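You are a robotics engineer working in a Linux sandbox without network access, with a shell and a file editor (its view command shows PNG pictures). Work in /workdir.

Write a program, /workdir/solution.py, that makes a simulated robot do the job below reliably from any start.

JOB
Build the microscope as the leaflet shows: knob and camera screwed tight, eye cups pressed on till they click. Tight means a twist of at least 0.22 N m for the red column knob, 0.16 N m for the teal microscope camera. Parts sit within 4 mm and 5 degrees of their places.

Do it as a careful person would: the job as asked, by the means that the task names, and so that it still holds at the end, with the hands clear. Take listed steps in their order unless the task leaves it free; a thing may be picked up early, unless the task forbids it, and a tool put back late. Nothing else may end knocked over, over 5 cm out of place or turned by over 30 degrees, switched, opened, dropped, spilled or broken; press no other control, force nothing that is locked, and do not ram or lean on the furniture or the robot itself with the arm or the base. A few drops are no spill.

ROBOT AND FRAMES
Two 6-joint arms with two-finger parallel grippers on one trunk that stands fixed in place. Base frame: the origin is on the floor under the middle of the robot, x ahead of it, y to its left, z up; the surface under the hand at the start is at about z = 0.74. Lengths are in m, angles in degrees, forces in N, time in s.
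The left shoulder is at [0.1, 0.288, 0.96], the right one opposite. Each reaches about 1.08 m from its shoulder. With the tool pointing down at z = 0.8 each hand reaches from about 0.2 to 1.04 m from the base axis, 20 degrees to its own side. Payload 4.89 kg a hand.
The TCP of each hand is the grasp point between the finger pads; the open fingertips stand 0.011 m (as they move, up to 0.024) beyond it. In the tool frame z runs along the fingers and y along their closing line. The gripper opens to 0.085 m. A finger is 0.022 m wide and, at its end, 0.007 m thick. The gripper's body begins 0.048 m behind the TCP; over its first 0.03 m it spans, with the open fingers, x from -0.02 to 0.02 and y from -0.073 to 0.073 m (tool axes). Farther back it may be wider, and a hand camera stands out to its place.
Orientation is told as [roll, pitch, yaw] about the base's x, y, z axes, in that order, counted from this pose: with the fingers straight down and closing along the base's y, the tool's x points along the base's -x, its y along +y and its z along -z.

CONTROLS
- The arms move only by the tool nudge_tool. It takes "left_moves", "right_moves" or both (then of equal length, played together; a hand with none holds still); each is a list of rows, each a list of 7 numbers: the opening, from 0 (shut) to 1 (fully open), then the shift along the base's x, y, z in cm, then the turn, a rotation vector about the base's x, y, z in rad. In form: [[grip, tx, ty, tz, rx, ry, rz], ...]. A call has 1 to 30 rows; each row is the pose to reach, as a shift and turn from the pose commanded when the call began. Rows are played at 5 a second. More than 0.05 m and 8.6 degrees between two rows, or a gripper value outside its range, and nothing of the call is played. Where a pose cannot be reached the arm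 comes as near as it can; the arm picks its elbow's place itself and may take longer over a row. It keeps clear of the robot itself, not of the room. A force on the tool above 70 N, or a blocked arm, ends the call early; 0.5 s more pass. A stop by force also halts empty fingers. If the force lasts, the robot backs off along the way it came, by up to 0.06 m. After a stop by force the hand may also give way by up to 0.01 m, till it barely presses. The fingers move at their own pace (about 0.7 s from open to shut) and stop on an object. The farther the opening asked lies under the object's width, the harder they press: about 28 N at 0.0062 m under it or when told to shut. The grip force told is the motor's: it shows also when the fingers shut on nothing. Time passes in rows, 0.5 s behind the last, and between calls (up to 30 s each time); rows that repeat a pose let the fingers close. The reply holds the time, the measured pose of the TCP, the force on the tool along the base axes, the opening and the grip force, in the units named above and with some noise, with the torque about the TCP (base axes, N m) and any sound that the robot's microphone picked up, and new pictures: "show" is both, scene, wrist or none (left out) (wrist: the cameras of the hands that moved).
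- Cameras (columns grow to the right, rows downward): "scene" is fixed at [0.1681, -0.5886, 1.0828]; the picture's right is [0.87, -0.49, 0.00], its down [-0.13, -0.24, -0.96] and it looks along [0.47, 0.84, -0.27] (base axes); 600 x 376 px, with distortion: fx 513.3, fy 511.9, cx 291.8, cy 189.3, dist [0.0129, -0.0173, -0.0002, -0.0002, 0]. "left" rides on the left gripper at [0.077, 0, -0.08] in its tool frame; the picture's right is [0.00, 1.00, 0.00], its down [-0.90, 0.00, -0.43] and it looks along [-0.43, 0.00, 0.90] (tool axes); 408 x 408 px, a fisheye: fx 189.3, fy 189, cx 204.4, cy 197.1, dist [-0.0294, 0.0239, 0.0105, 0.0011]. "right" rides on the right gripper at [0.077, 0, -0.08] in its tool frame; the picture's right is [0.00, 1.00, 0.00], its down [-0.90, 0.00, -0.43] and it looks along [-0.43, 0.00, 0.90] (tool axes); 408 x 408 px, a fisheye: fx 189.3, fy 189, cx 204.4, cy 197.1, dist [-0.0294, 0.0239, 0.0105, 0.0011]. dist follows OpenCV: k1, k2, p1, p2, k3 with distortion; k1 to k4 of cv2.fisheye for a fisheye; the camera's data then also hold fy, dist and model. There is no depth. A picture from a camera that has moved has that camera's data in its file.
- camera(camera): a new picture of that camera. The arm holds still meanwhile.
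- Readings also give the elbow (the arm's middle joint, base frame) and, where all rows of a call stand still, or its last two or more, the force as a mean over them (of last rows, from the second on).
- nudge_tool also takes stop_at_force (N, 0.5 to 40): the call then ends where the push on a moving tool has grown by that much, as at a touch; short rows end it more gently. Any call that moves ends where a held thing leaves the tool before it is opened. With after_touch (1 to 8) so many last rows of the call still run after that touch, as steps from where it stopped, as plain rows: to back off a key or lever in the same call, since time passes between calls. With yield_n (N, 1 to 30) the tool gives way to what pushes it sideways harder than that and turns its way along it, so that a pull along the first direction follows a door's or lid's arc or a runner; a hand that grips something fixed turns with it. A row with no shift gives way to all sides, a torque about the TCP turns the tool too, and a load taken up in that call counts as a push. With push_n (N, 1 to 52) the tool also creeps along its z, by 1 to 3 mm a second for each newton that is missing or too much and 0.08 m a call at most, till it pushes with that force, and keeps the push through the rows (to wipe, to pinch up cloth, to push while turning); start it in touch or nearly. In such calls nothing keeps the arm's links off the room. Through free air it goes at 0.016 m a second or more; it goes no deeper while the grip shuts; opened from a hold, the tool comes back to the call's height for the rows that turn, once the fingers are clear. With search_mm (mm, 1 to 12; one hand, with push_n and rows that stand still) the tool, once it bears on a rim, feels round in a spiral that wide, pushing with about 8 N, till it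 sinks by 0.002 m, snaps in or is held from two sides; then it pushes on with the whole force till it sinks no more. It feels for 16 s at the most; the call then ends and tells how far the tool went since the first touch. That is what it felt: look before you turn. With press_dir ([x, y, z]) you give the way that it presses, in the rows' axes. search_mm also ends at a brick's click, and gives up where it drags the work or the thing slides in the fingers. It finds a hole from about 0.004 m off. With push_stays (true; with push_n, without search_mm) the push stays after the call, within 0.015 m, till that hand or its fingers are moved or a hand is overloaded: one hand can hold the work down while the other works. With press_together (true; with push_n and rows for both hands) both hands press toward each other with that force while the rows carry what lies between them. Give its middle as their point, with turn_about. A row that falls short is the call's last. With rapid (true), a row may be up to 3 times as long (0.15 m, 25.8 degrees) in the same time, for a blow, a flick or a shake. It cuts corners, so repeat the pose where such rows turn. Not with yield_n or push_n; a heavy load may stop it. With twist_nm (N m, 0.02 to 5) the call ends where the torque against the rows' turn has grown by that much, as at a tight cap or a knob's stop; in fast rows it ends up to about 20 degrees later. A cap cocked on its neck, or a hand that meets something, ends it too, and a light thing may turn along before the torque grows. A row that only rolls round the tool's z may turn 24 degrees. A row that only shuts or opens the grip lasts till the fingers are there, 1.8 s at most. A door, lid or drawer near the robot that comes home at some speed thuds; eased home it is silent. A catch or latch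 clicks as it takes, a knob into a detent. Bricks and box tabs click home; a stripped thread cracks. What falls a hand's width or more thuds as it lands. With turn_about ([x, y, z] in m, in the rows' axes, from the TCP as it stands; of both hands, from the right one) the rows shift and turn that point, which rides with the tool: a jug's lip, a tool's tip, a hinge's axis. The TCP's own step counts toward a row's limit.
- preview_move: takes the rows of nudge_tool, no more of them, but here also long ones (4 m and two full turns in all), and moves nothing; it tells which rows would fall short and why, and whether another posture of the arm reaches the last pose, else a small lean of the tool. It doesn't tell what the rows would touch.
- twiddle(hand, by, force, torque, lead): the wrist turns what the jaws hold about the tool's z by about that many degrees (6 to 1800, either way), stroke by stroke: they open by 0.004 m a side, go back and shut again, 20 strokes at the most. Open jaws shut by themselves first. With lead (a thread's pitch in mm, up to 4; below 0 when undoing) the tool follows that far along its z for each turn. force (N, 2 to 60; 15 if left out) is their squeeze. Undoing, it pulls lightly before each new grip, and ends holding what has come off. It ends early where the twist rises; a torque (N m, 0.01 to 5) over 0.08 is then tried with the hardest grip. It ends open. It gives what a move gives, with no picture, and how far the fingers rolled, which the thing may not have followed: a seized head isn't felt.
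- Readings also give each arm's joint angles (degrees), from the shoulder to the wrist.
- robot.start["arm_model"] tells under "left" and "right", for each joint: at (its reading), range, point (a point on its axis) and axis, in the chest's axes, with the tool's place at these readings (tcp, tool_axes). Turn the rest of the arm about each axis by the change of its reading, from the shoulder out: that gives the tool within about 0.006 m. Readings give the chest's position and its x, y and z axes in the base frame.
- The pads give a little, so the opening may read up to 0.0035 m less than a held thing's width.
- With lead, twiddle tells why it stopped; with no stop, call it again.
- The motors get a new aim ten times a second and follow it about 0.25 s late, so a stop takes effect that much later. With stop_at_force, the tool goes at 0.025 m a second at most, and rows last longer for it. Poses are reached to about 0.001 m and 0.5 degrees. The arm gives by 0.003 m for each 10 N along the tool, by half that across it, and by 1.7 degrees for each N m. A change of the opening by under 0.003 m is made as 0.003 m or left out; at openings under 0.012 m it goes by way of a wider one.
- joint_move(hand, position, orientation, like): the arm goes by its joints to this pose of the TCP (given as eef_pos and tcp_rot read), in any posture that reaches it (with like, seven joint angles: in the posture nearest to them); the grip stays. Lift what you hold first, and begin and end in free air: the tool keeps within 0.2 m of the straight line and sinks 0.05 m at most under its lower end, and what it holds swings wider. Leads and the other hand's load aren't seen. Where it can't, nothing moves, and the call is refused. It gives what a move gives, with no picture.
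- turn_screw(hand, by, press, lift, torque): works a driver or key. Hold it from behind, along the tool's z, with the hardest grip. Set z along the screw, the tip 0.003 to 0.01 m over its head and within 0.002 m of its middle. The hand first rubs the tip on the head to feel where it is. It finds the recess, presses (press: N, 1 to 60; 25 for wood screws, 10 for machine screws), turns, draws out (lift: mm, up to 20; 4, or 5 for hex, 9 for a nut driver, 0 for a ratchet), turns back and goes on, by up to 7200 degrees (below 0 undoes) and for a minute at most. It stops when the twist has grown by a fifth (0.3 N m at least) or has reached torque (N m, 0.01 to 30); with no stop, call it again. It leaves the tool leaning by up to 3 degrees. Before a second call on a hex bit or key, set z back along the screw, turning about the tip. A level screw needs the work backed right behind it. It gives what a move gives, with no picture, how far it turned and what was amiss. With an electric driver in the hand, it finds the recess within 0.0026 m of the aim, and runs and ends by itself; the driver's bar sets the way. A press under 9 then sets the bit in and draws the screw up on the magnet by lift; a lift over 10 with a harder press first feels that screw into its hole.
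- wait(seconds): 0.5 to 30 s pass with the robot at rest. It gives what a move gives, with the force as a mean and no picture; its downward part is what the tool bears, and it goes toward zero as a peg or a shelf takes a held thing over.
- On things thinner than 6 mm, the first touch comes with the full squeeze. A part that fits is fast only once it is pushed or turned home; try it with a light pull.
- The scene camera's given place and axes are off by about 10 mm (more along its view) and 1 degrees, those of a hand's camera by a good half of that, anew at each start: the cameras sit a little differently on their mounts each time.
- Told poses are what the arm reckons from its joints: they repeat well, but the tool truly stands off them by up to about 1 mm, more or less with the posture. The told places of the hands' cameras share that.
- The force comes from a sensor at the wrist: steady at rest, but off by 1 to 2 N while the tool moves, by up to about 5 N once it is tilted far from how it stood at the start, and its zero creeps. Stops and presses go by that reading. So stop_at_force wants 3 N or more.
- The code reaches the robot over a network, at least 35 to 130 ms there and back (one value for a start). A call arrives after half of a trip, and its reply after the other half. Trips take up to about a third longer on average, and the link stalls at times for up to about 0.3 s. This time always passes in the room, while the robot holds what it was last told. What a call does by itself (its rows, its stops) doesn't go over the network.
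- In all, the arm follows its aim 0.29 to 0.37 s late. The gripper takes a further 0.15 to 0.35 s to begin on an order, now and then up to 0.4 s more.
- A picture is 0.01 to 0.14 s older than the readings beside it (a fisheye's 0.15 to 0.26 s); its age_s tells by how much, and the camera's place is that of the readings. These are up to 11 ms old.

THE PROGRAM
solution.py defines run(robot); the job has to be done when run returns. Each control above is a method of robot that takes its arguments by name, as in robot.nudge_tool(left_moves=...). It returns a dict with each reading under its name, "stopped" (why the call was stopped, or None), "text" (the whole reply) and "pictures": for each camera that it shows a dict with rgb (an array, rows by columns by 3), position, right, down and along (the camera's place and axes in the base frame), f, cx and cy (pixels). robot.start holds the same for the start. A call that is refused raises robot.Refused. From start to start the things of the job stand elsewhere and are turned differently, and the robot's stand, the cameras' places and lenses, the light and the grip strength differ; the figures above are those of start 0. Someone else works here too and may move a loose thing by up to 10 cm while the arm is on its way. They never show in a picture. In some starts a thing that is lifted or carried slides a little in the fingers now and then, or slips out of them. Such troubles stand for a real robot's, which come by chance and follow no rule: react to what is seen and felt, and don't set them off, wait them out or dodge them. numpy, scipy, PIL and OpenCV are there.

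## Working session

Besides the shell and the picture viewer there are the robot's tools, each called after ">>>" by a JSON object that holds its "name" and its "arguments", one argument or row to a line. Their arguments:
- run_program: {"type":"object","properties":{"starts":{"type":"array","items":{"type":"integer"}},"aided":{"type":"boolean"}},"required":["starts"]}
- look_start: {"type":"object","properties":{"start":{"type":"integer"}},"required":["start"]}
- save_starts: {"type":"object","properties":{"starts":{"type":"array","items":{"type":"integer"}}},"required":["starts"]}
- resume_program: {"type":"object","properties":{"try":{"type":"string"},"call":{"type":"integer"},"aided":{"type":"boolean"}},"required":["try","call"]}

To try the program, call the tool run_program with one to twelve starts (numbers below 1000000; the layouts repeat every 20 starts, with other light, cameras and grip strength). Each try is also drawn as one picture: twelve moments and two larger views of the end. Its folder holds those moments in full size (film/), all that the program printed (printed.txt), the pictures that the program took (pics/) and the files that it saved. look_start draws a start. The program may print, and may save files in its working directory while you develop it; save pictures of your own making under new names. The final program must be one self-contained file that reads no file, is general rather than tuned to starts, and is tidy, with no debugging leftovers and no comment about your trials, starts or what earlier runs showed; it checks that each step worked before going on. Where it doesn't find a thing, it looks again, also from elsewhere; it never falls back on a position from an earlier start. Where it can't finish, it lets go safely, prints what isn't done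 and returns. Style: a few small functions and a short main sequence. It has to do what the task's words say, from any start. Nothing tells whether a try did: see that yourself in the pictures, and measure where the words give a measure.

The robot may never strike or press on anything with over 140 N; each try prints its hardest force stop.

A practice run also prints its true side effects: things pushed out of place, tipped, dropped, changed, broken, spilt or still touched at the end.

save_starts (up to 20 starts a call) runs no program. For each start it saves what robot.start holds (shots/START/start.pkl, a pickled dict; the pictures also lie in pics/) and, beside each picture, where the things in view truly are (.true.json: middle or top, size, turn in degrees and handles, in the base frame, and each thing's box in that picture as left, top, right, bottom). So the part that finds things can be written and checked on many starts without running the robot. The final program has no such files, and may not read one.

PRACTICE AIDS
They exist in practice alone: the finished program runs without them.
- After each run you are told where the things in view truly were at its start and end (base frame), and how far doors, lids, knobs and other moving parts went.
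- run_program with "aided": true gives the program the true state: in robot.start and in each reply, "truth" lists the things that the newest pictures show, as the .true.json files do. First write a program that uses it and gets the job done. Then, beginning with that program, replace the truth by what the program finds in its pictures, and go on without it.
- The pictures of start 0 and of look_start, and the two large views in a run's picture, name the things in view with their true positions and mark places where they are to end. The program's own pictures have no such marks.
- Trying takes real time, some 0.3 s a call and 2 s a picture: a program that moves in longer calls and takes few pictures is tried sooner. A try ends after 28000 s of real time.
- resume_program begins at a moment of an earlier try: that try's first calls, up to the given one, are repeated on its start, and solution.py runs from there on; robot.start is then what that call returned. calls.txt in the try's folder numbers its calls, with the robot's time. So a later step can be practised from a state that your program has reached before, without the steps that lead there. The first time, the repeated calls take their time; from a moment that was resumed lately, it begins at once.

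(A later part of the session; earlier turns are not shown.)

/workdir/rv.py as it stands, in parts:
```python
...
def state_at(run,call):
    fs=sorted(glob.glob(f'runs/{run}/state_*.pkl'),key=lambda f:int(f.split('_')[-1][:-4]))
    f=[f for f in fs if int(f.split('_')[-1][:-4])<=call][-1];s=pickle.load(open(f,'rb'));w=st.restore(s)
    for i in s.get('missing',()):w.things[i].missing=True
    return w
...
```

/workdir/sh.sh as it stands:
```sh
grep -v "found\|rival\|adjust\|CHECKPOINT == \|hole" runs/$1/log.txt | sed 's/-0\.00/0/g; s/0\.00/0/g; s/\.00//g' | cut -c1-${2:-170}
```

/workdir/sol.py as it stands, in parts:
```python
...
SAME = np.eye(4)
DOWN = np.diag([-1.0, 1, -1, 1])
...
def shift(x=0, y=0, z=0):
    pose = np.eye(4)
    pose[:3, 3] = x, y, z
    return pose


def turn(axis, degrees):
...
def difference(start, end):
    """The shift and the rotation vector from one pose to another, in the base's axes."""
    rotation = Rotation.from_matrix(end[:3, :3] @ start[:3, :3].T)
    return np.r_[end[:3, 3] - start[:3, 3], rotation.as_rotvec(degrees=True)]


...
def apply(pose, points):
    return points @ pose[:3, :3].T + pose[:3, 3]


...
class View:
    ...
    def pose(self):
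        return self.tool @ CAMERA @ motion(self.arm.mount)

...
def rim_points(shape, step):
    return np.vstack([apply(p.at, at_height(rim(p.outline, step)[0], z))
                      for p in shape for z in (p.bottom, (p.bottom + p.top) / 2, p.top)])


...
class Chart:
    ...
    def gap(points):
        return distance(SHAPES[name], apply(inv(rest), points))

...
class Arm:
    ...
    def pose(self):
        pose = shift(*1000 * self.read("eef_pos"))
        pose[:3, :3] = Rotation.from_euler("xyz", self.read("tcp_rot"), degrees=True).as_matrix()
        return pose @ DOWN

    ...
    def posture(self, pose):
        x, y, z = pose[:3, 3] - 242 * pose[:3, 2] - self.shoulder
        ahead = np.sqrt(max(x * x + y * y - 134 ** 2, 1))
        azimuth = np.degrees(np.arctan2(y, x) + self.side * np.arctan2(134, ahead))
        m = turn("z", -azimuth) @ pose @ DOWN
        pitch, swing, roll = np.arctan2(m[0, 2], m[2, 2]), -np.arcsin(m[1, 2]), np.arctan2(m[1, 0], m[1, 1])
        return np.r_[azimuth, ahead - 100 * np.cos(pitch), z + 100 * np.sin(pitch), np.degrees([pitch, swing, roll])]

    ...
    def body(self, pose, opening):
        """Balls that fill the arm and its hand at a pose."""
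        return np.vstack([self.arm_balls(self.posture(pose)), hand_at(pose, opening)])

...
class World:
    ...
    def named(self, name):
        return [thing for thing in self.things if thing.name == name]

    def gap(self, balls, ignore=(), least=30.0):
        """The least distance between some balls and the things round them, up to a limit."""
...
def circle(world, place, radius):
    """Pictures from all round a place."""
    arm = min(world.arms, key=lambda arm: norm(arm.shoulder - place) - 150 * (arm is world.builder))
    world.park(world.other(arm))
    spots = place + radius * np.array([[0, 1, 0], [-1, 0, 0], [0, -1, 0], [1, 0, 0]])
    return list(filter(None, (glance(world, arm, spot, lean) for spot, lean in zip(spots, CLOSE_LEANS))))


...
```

```bash
cd /workdir; cat src/m6_task.py src/m7_main.py src/dev.py src/d_main.py src/d_drop.py
```

```text
# ---------------------------------------------------------------- taking and carrying parts

def line(start, end, step):
    """Poses from one pose to another, no more than a step apart, with a rest at the end."""
    gap, origin = difference(start, end), start[:3, 3]
    count = int(max(norm(gap[:3]) / step, norm(gap[3:]) / 5)) + 1
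    return [shift(*origin) @ motion(gap * min(1, k / count)) @ shift(*-origin) @ start for k in range(1, count + 2)]


def slide(arm, goal, step=20, **options):
    return arm.play(line(arm.pose, goal, step), **options)


def grip(arm, opening):
    arm.opening = opening
    arm.play([arm.pose] * 2)


def see_part(world, view, part):
    """Fit a part on the bench to a close view; mark it as missing if it matches badly, or better somewhere near."""
    others = [other for other in world.things if other is not part]
    match = locate(part, [view], others)
    part.missing = match.share < 0.68 * part.usual
    if slant(part.pose) < 1 and part.pose[2, 3] < TABLE + 1:
        chart = Chart([view], mat_of(world.bench), part.pose[:3, 3], 60)
        rival = Thing(part.name, next(chart.guesses(probes_of(part.name, SAME), others, period_of(part.name, SAME)))[1])
        count = locate(rival, [view], others).count
        part.missing |= count > (2 if part in world.confirmed else 1.3) * match.count
        log("rival", count, match.count, difference(part.pose, rival.pose))  #D
    return match


def approach(world, plan):
    """Check a part and its neighbours from close by; tell the tool's pose for the grasp."""
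    arm, grasp, part = plan.arm, plan.grasp, plan.part
    part.pose, arm.opening, arm.grasp = plan.source, grasp.ajar, grasp
    world.go(arm, part.pose @ grasp.tool @ shift(z=-BACK))
    view = arm.look()
    match = see_part(world, view, part)
    log("before grasp", match.share, difference(plan.source, part.pose)); snap(world, view, "pre")  #D
    if part in world.confirmed and match.share < 0.68 * part.usual:
        part.pose, part.missing = plan.source, match.share < 0.2
    world.inspect(view)
    if any(thing.missing for thing in world.things) or turn_by_hole(view, part):
        raise Trouble("something is not as it was")
    slide(arm, part.pose @ grasp.tool @ shift(z=20 - BACK))
    return part.pose @ grasp.tool


def take(world, plan):
    arm, grasp, part, tool = plan.arm, plan.grasp, plan.part, approach(world, plan)
    blocked = slide(arm, tool, stop_at_force=6)
    if not blocked:
        grip(arm, SQUEEZE.get(part.name, 0))
    log("gripped", blocked, arm.width, arm.read("grip_force"), feel(arm), difference(arm.pose, tool))  #D
    if blocked or abs(arm.width - grasp.width) > grasp.play:
        grip(arm, grasp.ajar)
        slide(arm, tool @ shift(z=-BACK))
        part.missing = True
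        raise Trouble(f"the hand did not get hold of the {part.name}")
    arm.load, arm.hold, arm.source = part, inv(arm.pose) @ part.pose, part.pose


def see_hold(arm, view):
    """Find how the load sits in the hand: as it was gripped, unless it has clearly slid down or sagged."""
    part, gripped = arm.load, arm.pose @ arm.hold
    slid, pads = Thing(part.name, gripped), arm.pose @ shift(z=tip_length(arm.width) - 6) @ DOWN @ turn("y", -arm.grasp.tilt)
    starts = [pads @ shift(z=-z) @ turn("y", sag) @ inv(pads) @ gripped for z, sag in ((0, 0), (5, 0), (0, 6), (0, -6))]
    loose = refit(slid, [view], [], starts, (0, 1, 5, 0, 6, 1), (5, 3, 2, 1.5), pads)
    firm = refit(part, [view], [], [gripped], (2, 1, 0, 0, 0, 0), (3, 2, 1.5), arm.pose)
    log("hold", firm.share, firm.count, difference(SAME, inv(arm.pose) @ part.pose @ inv(arm.hold))[:2], "loose", loose.share, loose.count, difference(SAME, inv(arm.pose) @ slid.pose @ inv(arm.hold)), arm.width, "SLID" * bool(loose.count > 1.3 * firm.count))  #D
    if loose.count > 1.3 * firm.count:
        part.pose = slid.pose
    arm.hold = inv(arm.pose) @ part.pose


def height(arm, seat):
    return (inv(seat) @ arm.pose @ arm.hold)[2, 3]


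def lower(arm, seat, z, step, force):
    """Move the load along its seat's axis to a height, or till it bears; tell the height that it got to."""
    slide(arm, shift(*(z - height(arm, seat)) * seat[:3, 2]) @ arm.pose, step, stop_at_force=force)
    log("lower", z, "at", difference(SAME, inv(seat) @ arm.pose @ arm.hold), feel(arm), heard(arm)[:30])  #D
    return height(arm, seat)


def release(arm, opening):
    part, arm.load = arm.load, None
    part.pose = arm.pose @ arm.hold
    grip(arm, opening)
    slide(arm, arm.pose @ shift(z=-BACK))


def set_down(world, arm, spot):
    """Put the load on the bench."""
    part = arm.load
    world.go(arm, LIFT @ spot @ inv(arm.hold))
    view = arm.look()
    see_hold(arm, view)
    snap(world, view, "carry")  #D
    slide(arm, shift(z=18) @ spot @ inv(arm.hold))
    slide(arm, shift(z=-8) @ spot @ inv(arm.hold), 2, stop_at_force=4)
    log("lowered", difference(spot, arm.pose @ arm.hold), feel(arm))  #D
    release(arm, arm.grasp.ajar)
    part.pose, view = spot, arm.look()
    match = see_part(world, view, part)
    log("set down", match.share, part.missing, difference(spot, part.pose)); snap(world, view, "down")  #D


# ---------------------------------------------------------------- fitting parts

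# A part, the part that takes it, its seat in that one's frame, and how deep it goes in.
Step = namedtuple("Step", "part host seat depth")
STEPS = [Step("heat pad", "base", shift(0, -35, 18), 17), Step("board holder", "base", shift(0, -35, 26), 9),
         *pair(lambda s: Step("jaw", "board holder", shift(28 * s), 12)),
         Step("long spacer", "base", shift(0, 75, 48), 140), Step("ring light", "base", shift(0, 12, 88), 100),
         Step("focus arm", "base", shift(0, 15, 116), 72), Step("short spacer", "base", shift(0, 75, 166), 22),
         Step("knob", "base", shift(0, 75, 188), 12), Step("zoom body", "focus arm", shift(0, -50, -15), 33),
         Step("head", "zoom body", shift(0, -5.3, 74.3), 10),
         *pair(lambda s: Step("eyepiece", "head", tube_mouth(s) @ shift(z=-20), 20)),
         *[Step("eye cup", "eyepiece", shift(z=43), 6)] * 2,
         Step("adapter", "head", shift(0, 23.3, 31.5), 20), Step("camera", "adapter", shift(z=37.3), 6)]
HOVER = 16

# The opening to hold a soft part with, so that it stays round.
SQUEEZE = {"eye cup": 31.5}

# The twist that counts as tight, the twist to stop at, the push to turn with, and how much deeper to grip for that.
# The adapter is loose in its tube: only a firm push, with the camera deep in the hand, keeps it from turning along.
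Thread = namedtuple("Thread", "tight limit push sink")
THREADS = {"knob": Thread(0.27, 0.33, 3, 0), "camera": Thread(0.19, 0.21, 38, 30)}


def aim(world, arm, host, seat, depth):
    """Bring the load over its seat, by what the camera shows of both; tell the seat's pose."""
    world.go(arm, host.pose @ seat @ shift(z=depth + HOVER) @ inv(arm.hold))
    view, base = arm.look(), world.built[0]
    before = host.pose  #D
    see_hold(arm, view)
    match = locate(base, [view], world.things, (2, 2, 0, 0, 0, 1), (3, 2, 1.5), riders=world.built)
    log("stack", match.share, difference(SAME, inv(before) @ host.pose)); snap(world, view, "hover")  #D
    if match.share < 0.2 and base not in world.confirmed:
        base.missing = True
        raise Trouble("the microscope is not where it was")
    if host is not base:
        match = locate(host, [view], world.things, (0.5, 0.5, 0, 0, 0, 0.5), (2, 1.5), host.pose)
        log("host", match.share, difference(SAME, inv(before) @ host.pose))  #D
    for z in depth + HOVER - 2, depth + 2:
        slide(arm, host.pose @ seat @ shift(z=z) @ inv(arm.hold), 6)
    return host.pose @ seat


def insert(arm, seat, depth):
    """Slide the load home, feeling round wherever it catches."""
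    level = depth
    for _ in range(3):
        if level > 24:
            lower(arm, seat, level - 4, 1, 8)
        if lower(arm, seat, -3, 1 if level < 24 else 3, 8) < 2.4:
            return True
        arm.play([arm.pose] * 3, push_n=8, search_mm=3, press_dir=(-seat[:3, 2]).tolist())
        level = height(arm, seat)
        log("search", difference(SAME, inv(seat) @ arm.pose @ arm.hold), feel(arm), heard(arm))  #D
    return level < np.clip(depth / 3, 4, 10)


def roll(arm, degrees, step, **options):
    """Turn the hand about its own axis, clockwise as seen from behind it."""
    angles = np.linspace(0, degrees, int(abs(degrees) / step) + 2)[1:]
    return arm.send([np.r_[0, 0, 0, arm.pose[:3, 2] * angle] for angle in angles], **options)


def regrip(arm, seat, sink):
    """Open the hand, turn it back by whole quarter turns and grip again, that much deeper than at first."""
    level, above = max(0.5, height(arm, seat)), (seat @ arm.grasp.tool)[:3, 3]
    grip(arm, 62)
    slide(arm, shift(*above + [0, 0, level] - arm.pose[:3, 3]) @ arm.pose)
    roll(arm, -90 * ((165 - arm.posture(arm.pose)[5]) // 90), 22)
    slide(arm, shift(*above + [0, 0, level - sink] - arm.pose[:3, 3]) @ arm.pose)
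    grip(arm, 0)
    arm.hold = shift(z=-sink) @ inv(arm.grasp.tool)


def screw(arm, seat, thread):
    """Run the load down its thread stroke by stroke, and tighten it."""
    lower(arm, seat, -1, 1, 4)
    push, stopped = 3, None
    for stroke in range(24):
        zero, room = arm.read("torque")[2], min(arm.posture(arm.pose)[5] + 160, 330)
        if stopped:
            stopped = roll(arm, 32, 2.5, push_n=push, twist_nm=thread.limit)
            twist = abs(arm.read("torque")[2] - zero)
            log("tighten", twist, height(arm, seat), arm.posture(arm.pose)[5], feel(arm), arm.width, heard(arm)[:60])  #D
            if (stopped or twist > thread.tight) and height(arm, seat) < 3:
                return True
            stopped = twist > 0.12
        else:
            stopped = roll(arm, room, 12, push_n=push, twist_nm=0.15)
            log("stroke", difference(SAME, inv(seat) @ arm.pose @ arm.hold)[:3], arm.posture(arm.pose)[5], feel(arm), arm.width, heard(arm)[:60])  #D
        push = thread.push if stroke else 3
        regrip(arm, seat, thread.sink if stroke else 0)
    return False


def square_up(world, arm, seat):
    """Turn the camera, with the adapter under it, till its socket lies as in the leaflet."""
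    regrip(arm, seat, 0)
    view, socket = arm.look(), Thing("socket", arm.pose @ arm.hold)
    snap(world, view, "socket")  #D
    match = refit(socket, [view], [], [socket.pose, socket.pose @ turn("z", 90)], (2, 2, 0, 0, 0, 0), (3, 2))
    log("socket", match.share, difference(world.built[0].pose, socket.pose))  #D
    roll(arm, difference(world.built[0].pose, socket.pose)[5] % 180, 8)


def press(arm, seat):
    """Press an eye cup on with a fingertip on either side of its rim, till it snaps."""
    start, axis, lean = arm.pose, seat[:3, 2], arm.pose[:3, 0] @ seat[:3, 2]
    touch = shift(*seat[:3, 3] + 15.8 * axis - start[:3, 3]) @ start @ shift(11 * np.sign(lean.round(1)), 0, -tip_length(26))
    arm.opening = 26
    slide(arm, touch @ shift(z=-30))
    slide(arm, shift(*6 * axis) @ touch)
    snapped = False
    for force in (20, 28, 35):
        slide(arm, shift(*-14 * axis) @ touch, 1.5, stop_at_force=force)
        log("press", force, (inv(seat) @ arm.pose)[:3, 3] - (inv(seat) @ touch)[:3, 3], feel(arm))  #D
        if snapped := "snap" in arm.reply["text"]:
            break
        slide(arm, shift(*3 * axis) @ touch)
    slide(arm, start)
    return snapped


def look_at_seat(world, views, part, seat):
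    """The pose of a part on its seat, if the pictures show it there, though perhaps only loosely."""
    start = seat @ turn("z", difference(SAME, inv(seat) @ part.pose)[5])
    trial, others = Thing(part.name, start), set(world.things) - {part}
    match = refit(trial, views, others, [start, start @ shift(z=6)], (1, 1, 3, 2, 2, 2), (4, 3, 2, 1.5), start)
    log("on seat", len(views), match.share, difference(SAME, inv(start) @ trial.pose))  #D
    return trial.pose if match.share > (0.36 if len(views) == 1 else 0.28) else None


def sits_right(world, views, part, seat):
    pose = look_at_seat(world, views, part, seat)
    return pose is not None and (inv(seat) @ pose)[2, 3] < 5 and slant(inv(seat) @ pose) < 4.5


def seat_views(world, step, seat):
    return circle(world, seat[:3, 3] + [0, 0, step.depth + 110], 0)


def fit_load(world, arm, step, seat):
    """Put the load that hovers over its seat home, let go of it and look whether it stays."""
    part = arm.load
    if part.name in THREADS:
        if not screw(arm, seat, THREADS[part.name]):
            release(arm, arm.grasp.ajar)
            raise Defeat(f"the {part.name} did not get tight")
        if part.name == "camera":
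            square_up(world, arm, seat)
    elif not (lower(arm, seat, -1, 1, 6) < 3.5 if part.name == "eye cup" else insert(arm, seat, step.depth)):
        lower(arm, seat, step.depth + HOVER, 4, 15)
        raise Trouble(f"the {part.name} did not go in")
    release(arm, arm.grasp.ajar)
    if part.name == "eye cup" and not press(arm, seat):
        log("NO SNAP")  #D
        print("An eye cup was pressed on, but not heard to click.")
    part.pose, views = shift(*seat[:3, 3] - part.pose[:3, 3]) @ part.pose, [arm.look()]
    snap(world, views[0], "post")  #D
    if not sits_right(world, views, part, seat) and not sits_right(world, views + seat_views(world, step, seat), part, seat):
        part.missing = True
        raise Trouble(f"the {part.name} does not sit right")
    before = part.pose  #D
    match = locate(part, views, world.things, (1, 1, 0.3, 0.5, 0.5, 1), (3, 2, 1.5), part.pose)
    log("released", match.share, difference(SAME, inv(before) @ part.pose))  #D
    world.built.append(part)
    world.inspect(views[0])


def host_of(world, step):
    hosts = [thing for thing in world.built if thing.name == step.host]
    host = hosts[sum(thing.name == step.part for thing in world.built) % len(hosts)]
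    if FOLDS.get(host.name) == 2 and abs(difference(host.pose, world.built[0].pose)[5]) > 90:
        host.pose = host.pose @ turn("z", 180)
    return host


def is_at(part, seat, depth):
    x, y, z = (inv(seat) @ part.pose)[:3, 3]
    return np.hypot(x, y) < 5 and -5 < z < depth + 4


def choose(world, step, seat):
    """The plan for a step; a part that is on its seat already comes first."""
    parts = [part for part in world.named(step.part) if part not in world.built]
    parts = [part for part in parts if is_at(part, seat, step.depth)] or parts
    for planner in make_plan, plan_clearing:
        plan = cheapest(*(planner(world, part, seat, step.depth + HOVER, part.name in THREADS) for part in parts))
        if plan.arm:
            log("plan", plan.cost, plan.arm.name, plan.part.name, difference(DOWN, plan.grasp.tool), plan.grasp.width, "FERRY" * plan.ferry, slant(plan.source), slant(plan.target))  #D
            return plan
    raise Defeat(f"the {step.part} is out of reach")


def carry_out(world, step, plan, host):
    """Fit a step's part, or bring a part to a better spot."""
    take(world, plan)
    if is_at(plan.part, plan.target, step.depth) and not plan.ferry:
        return fit_load(world, plan.arm, step, plan.target)
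    slide(plan.arm, LIFT @ plan.arm.pose)
    if plan.ferry:
        return set_down(world, plan.arm, plan.target)
    return fit_load(world, plan.arm, step, aim(world, plan.arm, host, inv(host.pose) @ plan.target, step.depth))


def tidy(world, step, seat):
    """Put back what a hand still holds, free the hands and find what is missing."""
    for arm in world.arms:
        if arm.load:
            set_down(world, arm, arm.source)
        elif arm.grasp and world.clearance(arm, [arm.pose])[1] < 2:
            grip(arm, arm.grasp.ajar)
            slide(arm, arm.pose @ shift(z=-BACK))
    while thing := next((thing for thing in world.things if thing.missing), None):
        thing.missing, wanted = False, thing.name == step.part
        world.confirmed.add(thing)
        near = wanted and norm((thing.pose - seat)[:2, 3]) < 60
        if near and (pose := look_at_seat(world, seat_views(world, step, seat), thing, seat)) is not None:
            thing.pose = pose
        elif not find_again(world, thing) and wanted:
            raise Defeat(f"the {thing.name} is not to be found")


def build(world, step):
    """Do one step of the leaflet, in several attempts if need be."""
    count, world.confirmed, world.tried = len(world.built), set(), []
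    for _ in range(14):
        checkpoint(world, "==== " + step.part)  #D
        try:
            tidy(world, step, host_of(world, step).pose @ step.seat)
            host = host_of(world, step)
            plan = choose(world, step, host.pose @ step.seat)
            world.tried += [(plan.arm, pose @ plan.grasp.tool) for pose in (plan.source, plan.target)]
            carry_out(world, step, plan, host)
        except Trouble as trouble:
            log("TROUBLE", trouble)  #D
            print(f"{step.part}: {trouble}")
        if len(world.built) > count:
            return
    raise Defeat(f"the {step.part} could not be fitted")


# ---------------------------------------------------------------- the job

def clear_off(world):
    """Put down what the hands hold, and draw them away."""
    for arm in world.arms:
        with contextlib.suppress(Trouble):
            if arm.load:
                set_down(world, arm, arm.source)
        with contextlib.suppress(Trouble):
            world.park(arm)


def run(robot):
    world = World(robot)
    try:
        survey(world)
        for step in STEPS:
            build(world, step)
        print("The microscope is built.")
    except (Defeat, Trouble, robot.Refused) as reason:
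        print(f"Stopped, as {reason}. Not fitted:", ", ".join(step.part for step in STEPS[max(0, len(world.built) - 1):]))
    clear_off(world)


import pickle, time, traceback, base64, os
_LOG = open("log.txt", "w")
_SNAPS = []
class Counting:
    def __init__(self, robot, n=0):
        self._r, self.n, self.start, self.Refused, self.last = robot, n, robot.start, robot.Refused, robot.start
    def __getattr__(self, k):
        f = getattr(self._r, k)
        def call(**a):
            self.n += 1
            r = f(**a)
            if "time" in r: self.last = r
            if r.get("sound") or r.get("sounds"): log("SOUND", r.get("sound"), r.get("sounds"))
            return r
        return call
_R = None
def fmt(a):
    if isinstance(a, np.ndarray):
        if a.shape == (4, 4): a = difference(SAME, a)
        return "[" + " ".join(f"{v:.2f}" for v in a.ravel()) + "]"
    return f"{a:.2f}" if isinstance(a, (float, np.floating)) else str(a)
def log(*a):
    print(f"{_R.n:4d} {_R.last.get('time', 0):6.1f}", *map(fmt, a), file=_LOG, flush=True)
def feel(arm):
    return np.r_[arm.read("ft_force"), arm.read("torque")]
def heard(arm):
    L = [l for l in arm.reply["text"].splitlines() if not l.startswith(("left_", "right_", "chest", "time", "left joints", "right joints"))]
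    return " | ".join(l[:110] for l in L).replace("the force on the tool changed by as much as was asked; the commanded pose now ","F")
def state(world):
    T = world.things
    return dict(bench=world.bench, room=[(t.name, t.pose, [tuple(p) for p in t.shape]) for t in world.room],
                things=[(t.name, t.pose) for t in T], built=[T.index(t) for t in world.built],
                usual=[t.usual for t in T], missing=[i for i, t in enumerate(T) if t.missing], grasps=[(a.grasp and tuple(a.grasp), a.source) for a in world.arms],
                builder=world.arms.index(world.builder),
                arms=[(a.mount, a.opening, T.index(a.load) if a.load else None, a.hold) for a in world.arms])
def restore(robot, s):
    w = World.__new__(World)
    w.confirmed, w.tried = set(), []
    w.robot, w.arms, w.views, w.bench = robot, [Arm(robot, "left"), Arm(robot, "right")], [], s["bench"]
    w.room = [Thing(n, p, [Prism(*q) for q in sh]) for n, p, sh in s["room"]]
    w.things = [Thing(n, p) for n, p in s["things"]]
    for t, u in zip(w.things, s.get("usual", ())): t.usual = u
    for i in s.get("missing", ()): w.things[i].missing = True
    for a, (g, source) in zip(w.arms, s.get("grasps", ())): a.grasp, a.source = g and Grasp(*(*g, 3.8)[:6]), source
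    w.built, w.builder = [w.things[i] for i in s["built"]], w.arms[s["builder"]]
    for a, t in zip(w.arms, s["arms"]):
        a.mount, a.opening, load, a.hold = t[0], *t[-3:]
        a.load = None if load is None else w.things[load]
    for a in w.arms: a.berth = max([a.pose_of([z * a.side, 270, 440, 0, 0, 0]) for z in range(30, -70, -10)], key=lambda p: min(25, w.gap(a.body(p, 85))))
    return w
def snap(world, view, tag):
    _SNAPS.append(dict(tag=tag, n=_R.n, picture=view.lens, hand=view.arm.name, tool=view.tool, width=view.width,
                       state=state(world), truth=_R.last.get("truth")))
def checkpoint(world, tag):
    pickle.dump(state(world), open(f"state_{_R.n}.pkl", "wb"))
    log("CHECKPOINT", tag)
def dev_run(robot, body, resume=None):
    global _R
    resume = min(resume, key=lambda r: abs(r[0] - robot.start["time"]))[1:] if resume and robot.start["time"] > 0 else None
    _R = Counting(robot, resume[0] if resume else 0)
    world = restore(_R, pickle.loads(base64.b64decode(resume[1]))) if resume else None
    try:
        body(_R, world)
    except Exception:
        log(traceback.format_exc())
        print(traceback.format_exc()[-500:])
    pickle.dump(_SNAPS, open("snaps.pkl", "wb"))
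    print("calls", _R.n, "cpu", round(time.process_time()), "MB", __import__("resource").getrusage(0).ru_maxrss // 1024)
def body(robot, world):
    if world is None:
        world = World(robot)
        survey(world)
        pickle.dump([dict(v.lens, hand=v.arm.name, tool=v.tool, width=v.width) for v in world.views], open("views.pkl", "wb"))
    for step in STEPS[len(world.built) - 1:LAST]:
        build(world, step)
    checkpoint(world, "end")
    if LAST == 17:
        clear_off(world)
def run(robot):
    dev_run(robot, body, RESUME)
def truth_of(name):
    return [(e["centre"], e.get("tilt")) for e in (_SNAPS[-1]["truth"] or []) if name.split()[-1] in e["name"] and name.split()[0] in e["name"]]
def body(robot, world):
    if world is None:
        world = World(robot)
        survey(world)
        pickle.dump([dict(v.lens, hand=v.arm.name, tool=v.tool, width=v.width) for v in world.views], open("views.pkl", "wb"))
    rng = np.random.default_rng(int(world.built[0].pose[0, 3] * 7))
    seats = {"base": world.built[0].pose}
    for step in STEPS:
        seats[step.part] = seats[step.host] @ step.seat
    for name in rng.permutation(["knob", "eye cup", "eyepiece", "adapter", "camera", "jaw", "long spacer", "short spacer", "zoom body", "head", "focus arm"])[:9]:
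        step = [s for s in STEPS if s.part == name][0]
        world.confirmed, world.tried = set(), []
        checkpoint(world, "==== drop " + name)
        part = max(world.named(name), key=lambda t: t.pose[0, 3]) if name != "eye cup" else min(world.named(name), key=lambda t: abs(t.pose[0, 3] - world.bench[0, 3] - 180))
        try:
            tidy(world, step, seats[name])
            hold = holds(world, part, part.pose, LIFT)[0]
            arm = hold.arm
            take(world, Plan(0, arm, hold.grasp, part, hold.pose, None, True))
            slide(arm, LIFT @ arm.pose)
            inward = max(0, 130 - apply(inv(world.bench), arm.pose[:3, 3])[0])
            for tilt in (55, -55, 40, -40, 0):
                goal = shift(inward, 0, 35) @ arm.pose @ turn("y", tilt)
                if arm.reaches(arm.posture(goal)) and world.clearance(arm, [goal]).min() > 5:
                    break
            world.go(arm, goal)
            arm.load = None
            part.pose, part.missing = shift(*(arm.pose @ arm.hold)[:2, 3], TABLE), True
            grip(arm, 85)
            log("dropped", name, tilt)
        except (Trouble, Defeat, IndexError) as trouble:
            log("NO DROP", trouble)
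            continue
        for attempt in range(7):
            try:
                checkpoint(world, "== " + name)
                tidy(world, step, seats[name])
                log("TRUTH", truth_of(name), "belief", apply(part.pose, (part.points.max(0) + part.points.min(0)) / 2), slant(part.pose))
                plan = make_plan(world, part, seats[name], step.depth + HOVER, name in THREADS)
                plan = plan if plan.arm else plan_clearing(world, part, seats[name], step.depth + HOVER, name in THREADS)
                if not plan.arm:
                    log("NO PLAN"); break
                log("plan", plan.cost, plan.arm.name, plan.part.name, difference(DOWN, plan.grasp.tool), plan.grasp.width, "FERRY" * plan.ferry, slant(plan.source), slant(plan.target), "lean", 180 - slant(plan.source @ plan.grasp.tool), 180 - slant(plan.target @ plan.grasp.tool))
                world.tried += [(plan.arm, pose @ plan.grasp.tool) for pose in (plan.source, plan.target)]
                if plan.ferry:
                    carry_out(world, step, plan, None)
                elif slant(part.pose) < 5:
                    log("UPRIGHT"); break
                else:
                    take(world, plan)
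                    slide(plan.arm, LIFT @ plan.arm.pose)
                    set_down(world, plan.arm, plan.arm.source)
                    log("DIRECT"); break
            except Trouble as trouble:
                log("TROUBLE", trouble)
            except Defeat as trouble:
                log("DEFEAT", trouble); break
    checkpoint(world, "end")
def run(robot):
    dev_run(robot, body, RESUME)
```

```bash
cd /workdir; cat t_drag.py; echo ----; cat t.py; echo ----; cat st.py; cat rv.py; ls runs | tail -20; ls shots; ls runs/018_start219 | head -30
```

```text
import st,pickle,sys,rv,time
from sol import *
w=rv.state_at('018_start219',32);step=STEPS[0];T=w.built[0].pose@step.seat;p=w.named('heat pad')[0]
print(difference(SAME,p.pose))
for i in range(4):
    t=time.time()
    for planner in make_plan,plan_clearing:
        pl=planner(w,p,T,step.depth+HOVER,False)
        if pl.arm:break
    print(planner.__name__,pl.cost,pl.arm and pl.arm.name,pl.ferry,pl.part.name,difference(DOWN,pl.grasp.tool),difference(pl.source,pl.target),time.time()-t)
    if not pl.ferry:break
    pl.part.pose=pl.target
----
import st,rv
from sol import *
w=rv.state_at('018_start219',32);p=w.named('heat pad')[0];out=[]
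for a in w.arms:
  for g in grasps(p.name,False):
    for P in twins(p.name,p.pose):
        tool=P@g.tool;q=a.posture(tool);s=max(np.hypot(*a.posture(T)[1:3]) for T in (tool,LIFT@tool,tool@shift(z=-BACK)))
        if s<830:
            B=np.vstack([a.body(t,g.ajar) for t in (tool,tool@shift(z=-BACK),LIFT@tool)]);n=len(B)//3
            d=min(((D:=distance(t.shape,apply(inv(t.pose),B[:,:3]))-B[:,3]).min().round(1),t.name,int(D.argmin()%n),int(D.argmin()//n)) for t in w.things+w.room[1:] if t is not p)
            out.append((round(s),*d,a.name,g.tilt,g.width,g.cost,q.round()))
for o in sorted(out,key=lambda o:o[0]):print(*o)
----
"""helpers: world from a snap or a state file"""
import pickle,numpy as np,sys
import sol as S
from sol import *
from scipy.spatial.transform import Rotation as Rot
np.set_printoptions(precision=2,suppress=True,linewidth=170)
class R: start={}
def setpose(a,T,width=85):
    h=a.name;a.reply=dict(a.reply);a.reply.update({h+'_eef_pos':T[:3,3]/1000,h+'_tcp_rot':Rot.from_matrix((T@DOWN)[:3,:3]).as_euler('xyz',degrees=True),h+'_gripper_width':width/1000})
def restore(s):
    w=World.__new__(World);w.confirmed=set();w.tried=[];w.robot,w.arms,w.views,w.bench=R,[Arm(R,'left'),Arm(R,'right')],[],s['bench']
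    w.room=[Thing(n,p,[Prism(*q) for q in sh]) for n,p,sh in s['room']]
    w.things=[Thing(n,p) for n,p in s['things']];w.built,w.builder=[w.things[i] for i in s['built']],w.arms[s['builder']]
    for t,u in zip(w.things,s.get('usual',())):t.usual=u
    for a,t in zip(w.arms,s['arms']):
        a.mount,a.opening,load,a.hold=t[0],*t[-3:];a.load=None if load is None else w.things[load]
        a.berth=max([a.pose_of([z*a.side,270,440,0,0,0]) for z in range(30,-70,-10)],key=lambda p:min(25,w.gap(a.body(p,85))));setpose(a,a.berth)
    for a in w.arms: a.berth = max([a.pose_of([z * a.side, 270, 440, 0, 0, 0]) for z in range(30, -70, -10)], key=lambda p: min(25, w.gap(a.body(p, 85))))
    return w
def snaps(run):return pickle.load(open(f'/workdir/runs/{run}/snaps.pkl','rb'))
def at(s):
    w=restore(s['state']);a=w.arms[s['hand']=='right'];setpose(a,s['tool'],s['width']);return w,a,View(a,s['picture'])
def crop(v,P,size=110,out=420,things=(),others=()):
    """perspective view at point P, with edges of things"""
    T=v.pose;z=P-T[:3,3];d=norm(z);z=z/d;x=np.cross(T[:3,1],z);x/=norm(x);y=np.cross(z,x)
    u=(np.arange(out)-out/2+.5)*size/out;G=P+u[None,:,None]*x+u[:,None,None]*y
    im=sample(v.rgb,v.project(G),cv2.INTER_CUBIC);im=(255*(im/255.)**.7).astype(np.uint8)
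    for t in things:
        pts,_=edges(t.shape,apply(inv(t.pose),T[:3,3]),1.5);W=apply(t.pose,pts);seen=np.ones(len(W),bool)
        for o in {t,*others}:seen&=~hidden(o,T[:3,3],W,-.4)
        Q=W[seen]-T[:3,3];Q=np.c_[Q@x,Q@y]/(Q@z)[:,None]*d*out/size+out/2-.5
        for q in Q:cv2.circle(im,(int(round(q[0])),int(round(q[1]))),0,(255,255,0),1)
    return im
def sheet(ims,cols,path='/workdir/v/a.png'):
    ims=list(ims)+[0*ims[0]]*(-len(ims)%cols)
    cv2.imwrite(path,np.vstack([np.hstack(ims[i:i+cols]) for i in range(0,len(ims),cols)])[:,:,::-1])
"""rebuild views of a run from its pics"""
import st,pickle,glob,json,re
from sol import *
def state_at(run,call):
    fs=sorted(glob.glob(f'runs/{run}/state_*.pkl'),key=lambda f:int(f.split('_')[-1][:-4]))
    f=[f for f in fs if int(f.split('_')[-1][:-4])<=call][-1];s=pickle.load(open(f,'rb'));w=st.restore(s)
    for i in s.get('missing',()):w.things[i].missing=True
    return w
def campose(c):
    T=np.eye(4);T[:3,:3]=np.c_[c['right'],c['down'],c['along']];U,_,V=np.linalg.svd(T[:3,:3]);T[:3,:3]=U@V;T[:3,3]=1000*np.array(c['position']);return T
def pics(run):
    cams=[int(l.split()[0]) for l in open(f'runs/{run}/calls.txt') if l.rstrip().endswith('camera')]
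    fs=[f for f in sorted(glob.glob(f'runs/{run}/pics/*.json')) if '/000_' not in f]
    assert len(cams)==len(fs),(len(cams),len(fs))
    return dict(zip(cams,fs))
def views(run,w,lo,hi,width=85):
    told={}
    for c in pickle.load(open(f'runs/{run}/views.pkl','rb'))[2:]:told[c['hand']]=inv(c['tool'])@campose(c)
    V=[]
    for n,f in pics(run).items():
        if lo<=n<=hi:
            c=json.load(open(f));c['rgb']=cv2.imread(f[:-4]+'png')[:,:,::-1].copy();h=f.split('_')[-1][:-5];a=w.arms[h=='right']
            st.setpose(a,campose(c)@inv(told[h]),width);V.append(View(a,c));V[-1].n=n
    return V
016_start104
016_start105
016_start109
016_start114
016_start115
016_start116
016_start117
017_start104
017_start109
017_start115
017_start116
018_start200
018_start201
018_start202
018_start203
018_start206
018_start216
018_start217
018_start219
019_start219
0
1
10
11
118
12
13
138
14
15
158
16
17
178
18
19
198
2
218
3
38
4
5
58
6
7
78
8
9
98
calls.txt
film
film.png
log.txt
pics
printed.txt
snaps.pkl
solution.py
state_105.pkl
state_125.pkl
state_145.pkl
state_164.pkl
state_182.pkl
state_216.pkl
state_231.pkl
state_245.pkl
state_259.pkl
state_275.pkl
state_291.pkl
state_306.pkl
state_32.pkl
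state_320.pkl
state_389.pkl
state_40.pkl
state_406.pkl
state_422.pkl
state_436.pkl
state_438.pkl
state_483.pkl
state_510.pkl
```

```bash
cd /workdir; export OMP_NUM_THREADS=1 OPENBLAS_NUM_THREADS=1; sh sh.sh 018_start219 200 | head -40; ls shots/19 shots/19/pics; python - <<'E'
import st,rv
from sol import *
w=rv.state_at('018_start219',32)
print(difference(SAME,w.bench))
for t in w.things: print(t.name,difference(SAME,t.pose)[[0,1,5]], apply(inv(w.bench),t.pose[:3,3])[:2])
E
```

```text
  32   86.0 CHECKPOINT ==== heat pad
  32   86.0 plan 4.35 right heat pad [41.75 27.73 32.92 -29.15 38.36 70.36] 0 FERRY 0 0
  35  107.7 before grasp 0.74 [-0.59 -0.21 0 0 0 -0.37]
  38  114.3 touch [0.49 0.01 0.88 -0.21 0.20 0.06] [0.60 1.40 1.30 -0.15 0.03 -0.12]
  39  119.6 dragged [-120.61 43.91 -7.32 0.14 -0.20 -0.09] [4.40 -0.30 4.80 -0.13 -0.25 -0.07] 
  40  121.1 CHECKPOINT ==== heat pad
  51  149.8 again heat pad [0.68 0.09] [1034.88 -11.84 740] 0 [122.14 -44.36 0 0 0 -0.47]
  51  149.8 plan 4.36 left heat pad [39.26 28.07 32.92 -35.14 35.20 84.85] 0 FERRY 0 0
  53  161.8 before grasp 0.61 [0.17 0.10 0 0 0 0.04]
  56  168.8 touch [-0.11 -1.04 0.68 0.28 -0.24 -0.02] [-1.10 -0.90 0.20 0.11 -0.14 0.10]
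  57  172.8 HEARD the left forearm leant on something, up to 81 N | hardest press of base, trunk or arm so far: 80 N | stops so far: 1 | stopped in row 14 (left hand): the arm was blocked (forearm on 
  57  172.8 dragged [-55.91 15.36 21.68 -0.48 -1.17 -0.22] [-1.80 -0.80 0.30 0.05 -0.14 0.05] the left forearm leant on something, up to 81 N | hardest press of base, trunk or arm so far: 80 N | stops
  58  174.2 CHECKPOINT ==== heat pad
  67  197.2 again heat pad [0.77 0.17] [1004.17 0.19 740] 0 [91.46 -32.43 0 0 0 0.59]
  67  197.2 plan 3.97 right heat pad [3.72 21.21 34.49 -19.43 25.63 72.52] 0 FERRY 0 0
  71  218.6 before grasp 0.90 [-1.53 -0.30 0 0 0 -0.01]
  74  225.2 touch [0.08 0.25 0.81 -0.17 0.20 0.31] [0.10 1.20 1 -0.15 -0.05 -0.04]
  75  230.5 HEARD the right forearm leant on something, up to 48 N | hardest press of base, trunk or arm so far: 80 N | stops so far: 1 [15.54 677.64 -33.50 -29.56 -7.45 166.78]
  75  230.5 dragged [-98.02 -82.25 -7.39 0.17 -0.40 0.41] [4.50 4.50 7.10 0.01 -0.21 -0.01] the right forearm leant on something, up to 48 N | hardest press of base, trunk or arm so far: 80 N | stops 
  76  231.9 CHECKPOINT ==== heat pad
  87  261.3 again heat pad [0.69 0.23] [1003.69 -0.08 740] 0 [99.10 83.29 0 0 0 0.17]
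  87  261.3 MISSING eyepiece 0.30
  97  288.8 again eyepiece [0.33 0.21 0.08] [825.63 -169.40 740] 0 [0.42 -1.73 0 0 0 0]
  97  288.8 plan 3.93 right heat pad [3.73 21.21 34.49 -19.39 25.66 72.36] 0 FERRY 0 0
 100  305.8 before grasp 0.92 [-0.56 -0.08 0 0 0 -0.06]
 103  312.5 touch [0.09 0.64 0.81 0 0.20 0.06] [-1 1 1 -0.15 -0.09 -0.05]
 104  317.8 HEARD the right forearm leant on something, up to 50 N | hardest press of base, trunk or arm so far: 80 N | stops so far: 1 [15.58 677.83 -33.93 -29.63 -7.59 166.41]
 104  317.8 dragged [-98.21 -82.16 -7.49 0.26 -0.50 0.11] [3.90 4.80 7.80 -0.04 -0.25 -0.03] the right forearm leant on something, up to 50 N | hardest press of base, trunk or arm so far: 80 N | stops
 105  319.3 CHECKPOINT ==== heat pad
 116  348.6 again heat pad [0.68 0.23] [1003.69 -0.35 740] 0 [99.58 83.30 0 0 0 -0.01]
 116  348.6 plan 4.93 right heat pad [3.73 21.21 34.49 -19.39 25.65 72.36] 0 FERRY 0 0
 120  368.9 before grasp 0.92 [-0.56 0.34 0 0 0 -0.13]
 123  375.6 touch [-0.31 0.16 0.71 0 -0.10 0.03] [-0.40 0.50 1.50 -0.09 -0.05 -0.02]
 124  378.7 HEARD the right forearm leant on something, up to 52 N | hardest press of base, trunk or arm so far: 80 N | stops so far: 2 | stopped in row 13 (right hand): the arm was blocked (forearm o
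 124  378.7 dragged [-48.01 -32.54 -3.99 0.26 -1.10 0.58] [-0.70 0.50 0.50 -0.07 -0.10 -0.02] the right forearm leant on something, up to 52 N | hardest press of base, trunk or arm so far: 80 N | stop
 125  380.1 HEARD the right forearm leant on something, up to 11 N | hardest press of base, trunk or arm so far: 80 N | stops so far: 2 [17.87 744.32 7.07 -29.85 -8.80 164.74]
 125  380.1 CHECKPOINT ==== heat pad
 136  409.5 again heat pad [0.69 0.23] [1003.84 -0.21 740] 0 [99.74 83.70 0 0 0 0]
 136  409.5 plan 6.94 right heat pad [3.73 21.21 34.49 -19.39 25.65 72.36] 0 FERRY 0 0
 140  431.6 before grasp 0.93 [-0.78 0.03 0 0 0 -0.17]
shots/19:
pics
start.pkl

shots/19/pics:
000_left.json
000_left.png
000_left.true.json
000_right.json
000_right.png
000_right.true.json
000_scene.json
000_scene.png
000_scene.true.json
[500.13 689.6  740.     0.     0.    -0.17]
leaflet [1027.09  332.06  -81.9 ] [ 528. -356.]
power supply [ 893.35 -264.55  -89.52] [ 396. -953.]
base [766.8  244.61 -93.71] [ 267.96 -444.21]
heat pad [1034.9   -11.94  105.55] [ 536.81 -699.97]
focus arm [737.74 392.55 -88.53] [ 238.47 -296.35]
ring light [811.44 550.13 -20.8 ] [ 311.71 -138.56]
zoom body [690.49  59.47  68.52] [ 192.19 -629.57]
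head [810.73 -59.    84.53] [ 312.78 -747.69]
board holder [579.72 389.51 116.23] [  80.47 -299.86]
knob [609.01 133.36  -0.16] [ 110.5  -555.92]
camera [ 699.41 -157.79    1.62] [ 201.74 -846.81]
jaw [624.1  278.51 172.53] [ 125.17 -410.73]
jaw [631.65 546.95  36.43] [ 131.93 -142.26]
long spacer [540.64 224.05  44.65] [  41.86 -465.43]
eyepiece [ 695.72 -100.5    -0.17] [ 197.89 -789.53]
eyepiece [ 825.21 -167.68   -0.16] [ 327.58 -856.32]
short spacer [ 639.23 -103.37    5.93] [ 141.41 -792.56]
adapter [603.54 214.17  -0.17] [ 104.79 -475.12]
eye cup [834.17  45.02  -0.16] [ 335.91 -643.6 ]
eye cup [536.3  -88.45  -0.16] [  38.44 -777.94]
```

View /workdir/runs/018_start219/film.png

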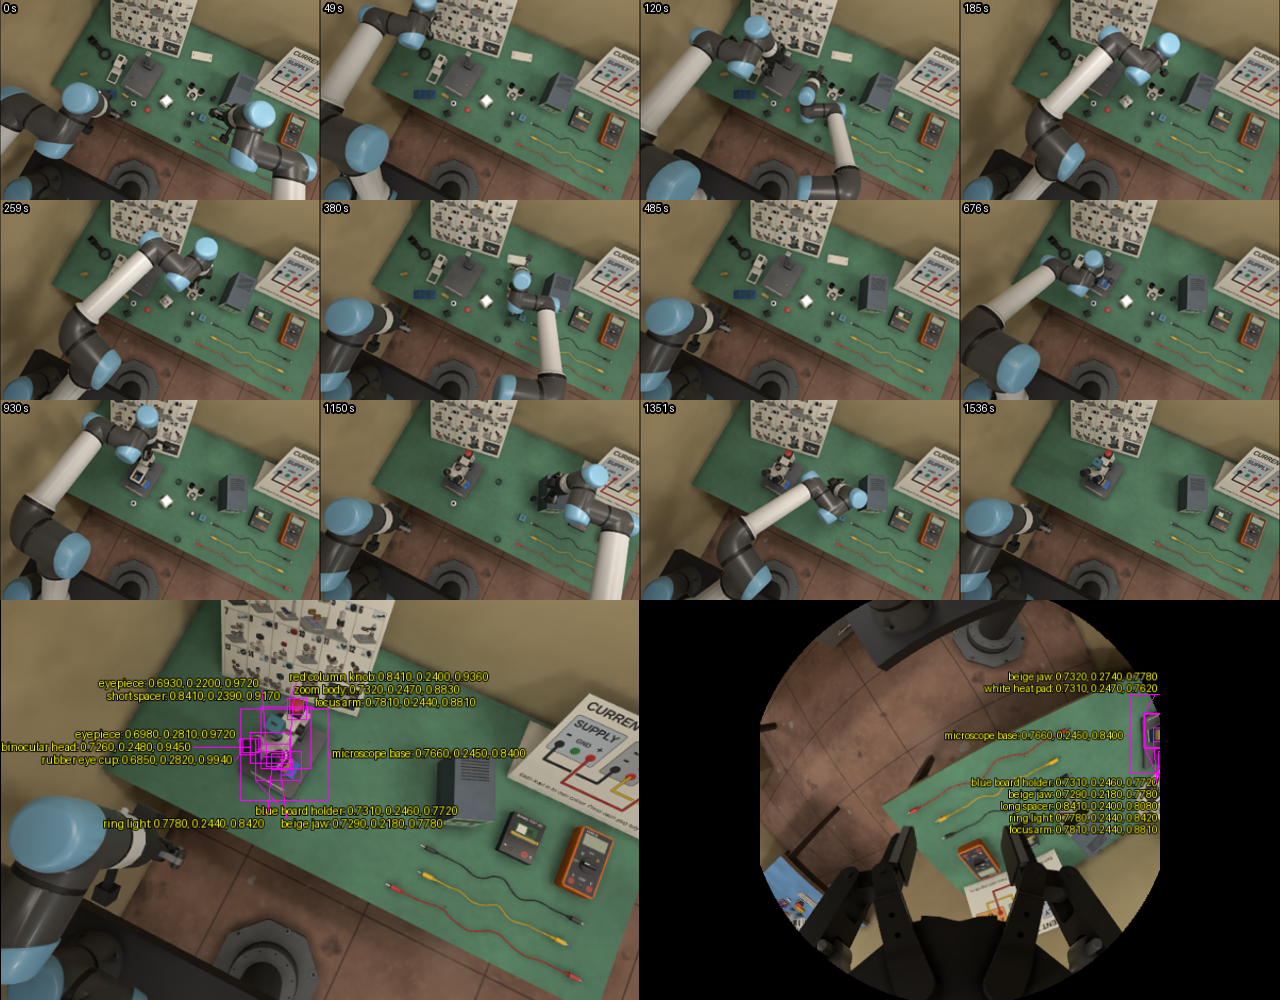

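```bash
cd /workdir; export OMP_NUM_THREADS=1 OPENBLAS_NUM_THREADS=1; cat > t_map.py <<'E'
import st,rv
from sol import *
w=rv.state_at('018_start219',32);p=w.named('heat pad')[0]
fixed=w.things[:3];allt=w.things
img=np.full((900,900,3),255,np.uint8)
def px(P):return (int((200-P[1])*2+50),int((1150-P[0])*2+50))
for t in allt:
    for q in apply(t.pose,rim_points(t.shape,1)):cv2.circle(img,px(q),0,(0,0,0),1)
for k,a in enumerate(w.arms):
  for y in range(-150,151,15):
    res=[]
    for things in (allt,fixed):
      w.things=[t for t in things if t is not p];best=None
      for lean in (10,20,25,30,35,40,45,50,55,60,70):
        for yaw in range(-60,70,10):
          for x in range(1100,max(960,best[0] if best else 0),-5):
            T=shift(x,y,742)@turn('z',yaw)@turn('y',-lean)@DOWN@turn('z',90)@shift(z=-24)
            T=shift(z=7*np.sin(np.radians(lean)))@T
            q=a.posture(T)
            if np.hypot(*q[1:3])<810 and abs(q[4])<65:
                B=a.body(T,0)
                if w.gap(B[B[:,3]>8],[],5)>2.5:best=(x,lean,yaw);break
                if np.hypot(*q[1:3])<770:break
      res.append(best)
      if best:cv2.circle(img,px((best[0],y)),4 if things is allt else 2,((255,0,0),(0,0,255))[k],-1)
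    print(a.name,y,res)
cv2.imwrite('v/a.png',img[:,:,::-1])
E
time python t_map.py
```

```text
left -150 [(965, 45, -40), (980, 55, -40)]
left -135 [(975, 45, -40), (990, 55, -30)]
left -120 [(990, 50, -20), (995, 50, -30)]
left -105 [(995, 45, -30), (1005, 55, -30)]
left -90 [(1005, 45, -30), (1010, 50, -30)]
left -75 [(1010, 45, -20), (1020, 55, -20)]
left -60 [(1015, 45, -20), (1025, 50, -20)]
left -45 [(1015, 40, -20), (1025, 55, -10)]
left -30 [(1025, 45, -10), (1035, 55, -10)]
left -15 [(1030, 45, -10), (1030, 45, -10)]
left 0 [(1025, 45, 0), (1035, 50, 0)]
left 15 [(1035, 45, 0), (1040, 50, 0)]
left 30 [(1025, 45, 10), (1030, 50, 10)]
left 45 [(1035, 45, 10), (1040, 50, 10)]
left 60 [(1020, 45, 20), (1025, 50, 20)]
left 75 [(1030, 45, 20), (1030, 45, 20)]
left 90 [(1015, 45, 30), (1025, 50, 20)]
left 105 [(1025, 50, 30), (1025, 50, 30)]
left 120 [(995, 50, 40), (995, 50, 30)]
left 135 [(980, 45, 40), (985, 55, 40)]
left 150 [(975, 45, 50), (985, 55, 40)]
right -150 [(1040, 25, 0), (1040, 25, 0)]
right -135 [(1040, 25, 10), (1040, 25, 10)]
right -120 [(1035, 25, 10), (1035, 25, 10)]
right -105 [(1030, 25, 10), (1030, 25, 10)]
right -90 [(1025, 25, 10), (1025, 25, 10)]
right -75 [(1020, 25, 10), (1020, 25, 10)]
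right -60 [(1025, 50, -20), (1025, 50, -20)]
right -45 [(1015, 45, -20), (1015, 45, -20)]
right -30 [(1005, 25, 20), (1030, 50, -10)]
right -15 [(1020, 45, -10), (1025, 50, -10)]
right 0 [(1010, 45, -10), (1030, 55, 0)]
right 15 [(1020, 45, 0), (1025, 50, 0)]
right 30 [(1010, 45, 0), (1020, 55, 0)]
right 45 [(1015, 45, 10), (1025, 55, 10)]
right 60 [(1010, 45, 10), (1015, 50, 10)]
right 75 [(1010, 45, 20), (1020, 55, 20)]
right 90 [(1000, 45, 20), (1010, 55, 20)]
right 105 [(995, 45, 30), (1000, 50, 30)]
right 120 [(985, 45, 30), (995, 50, 30)]
right 135 [(975, 45, 40), (990, 55, 30)]
right 150 [(965, 45, 40), (980, 55, 30)]
real	1m10.569s
user	1m10.238s
sys	0m0.161s
```

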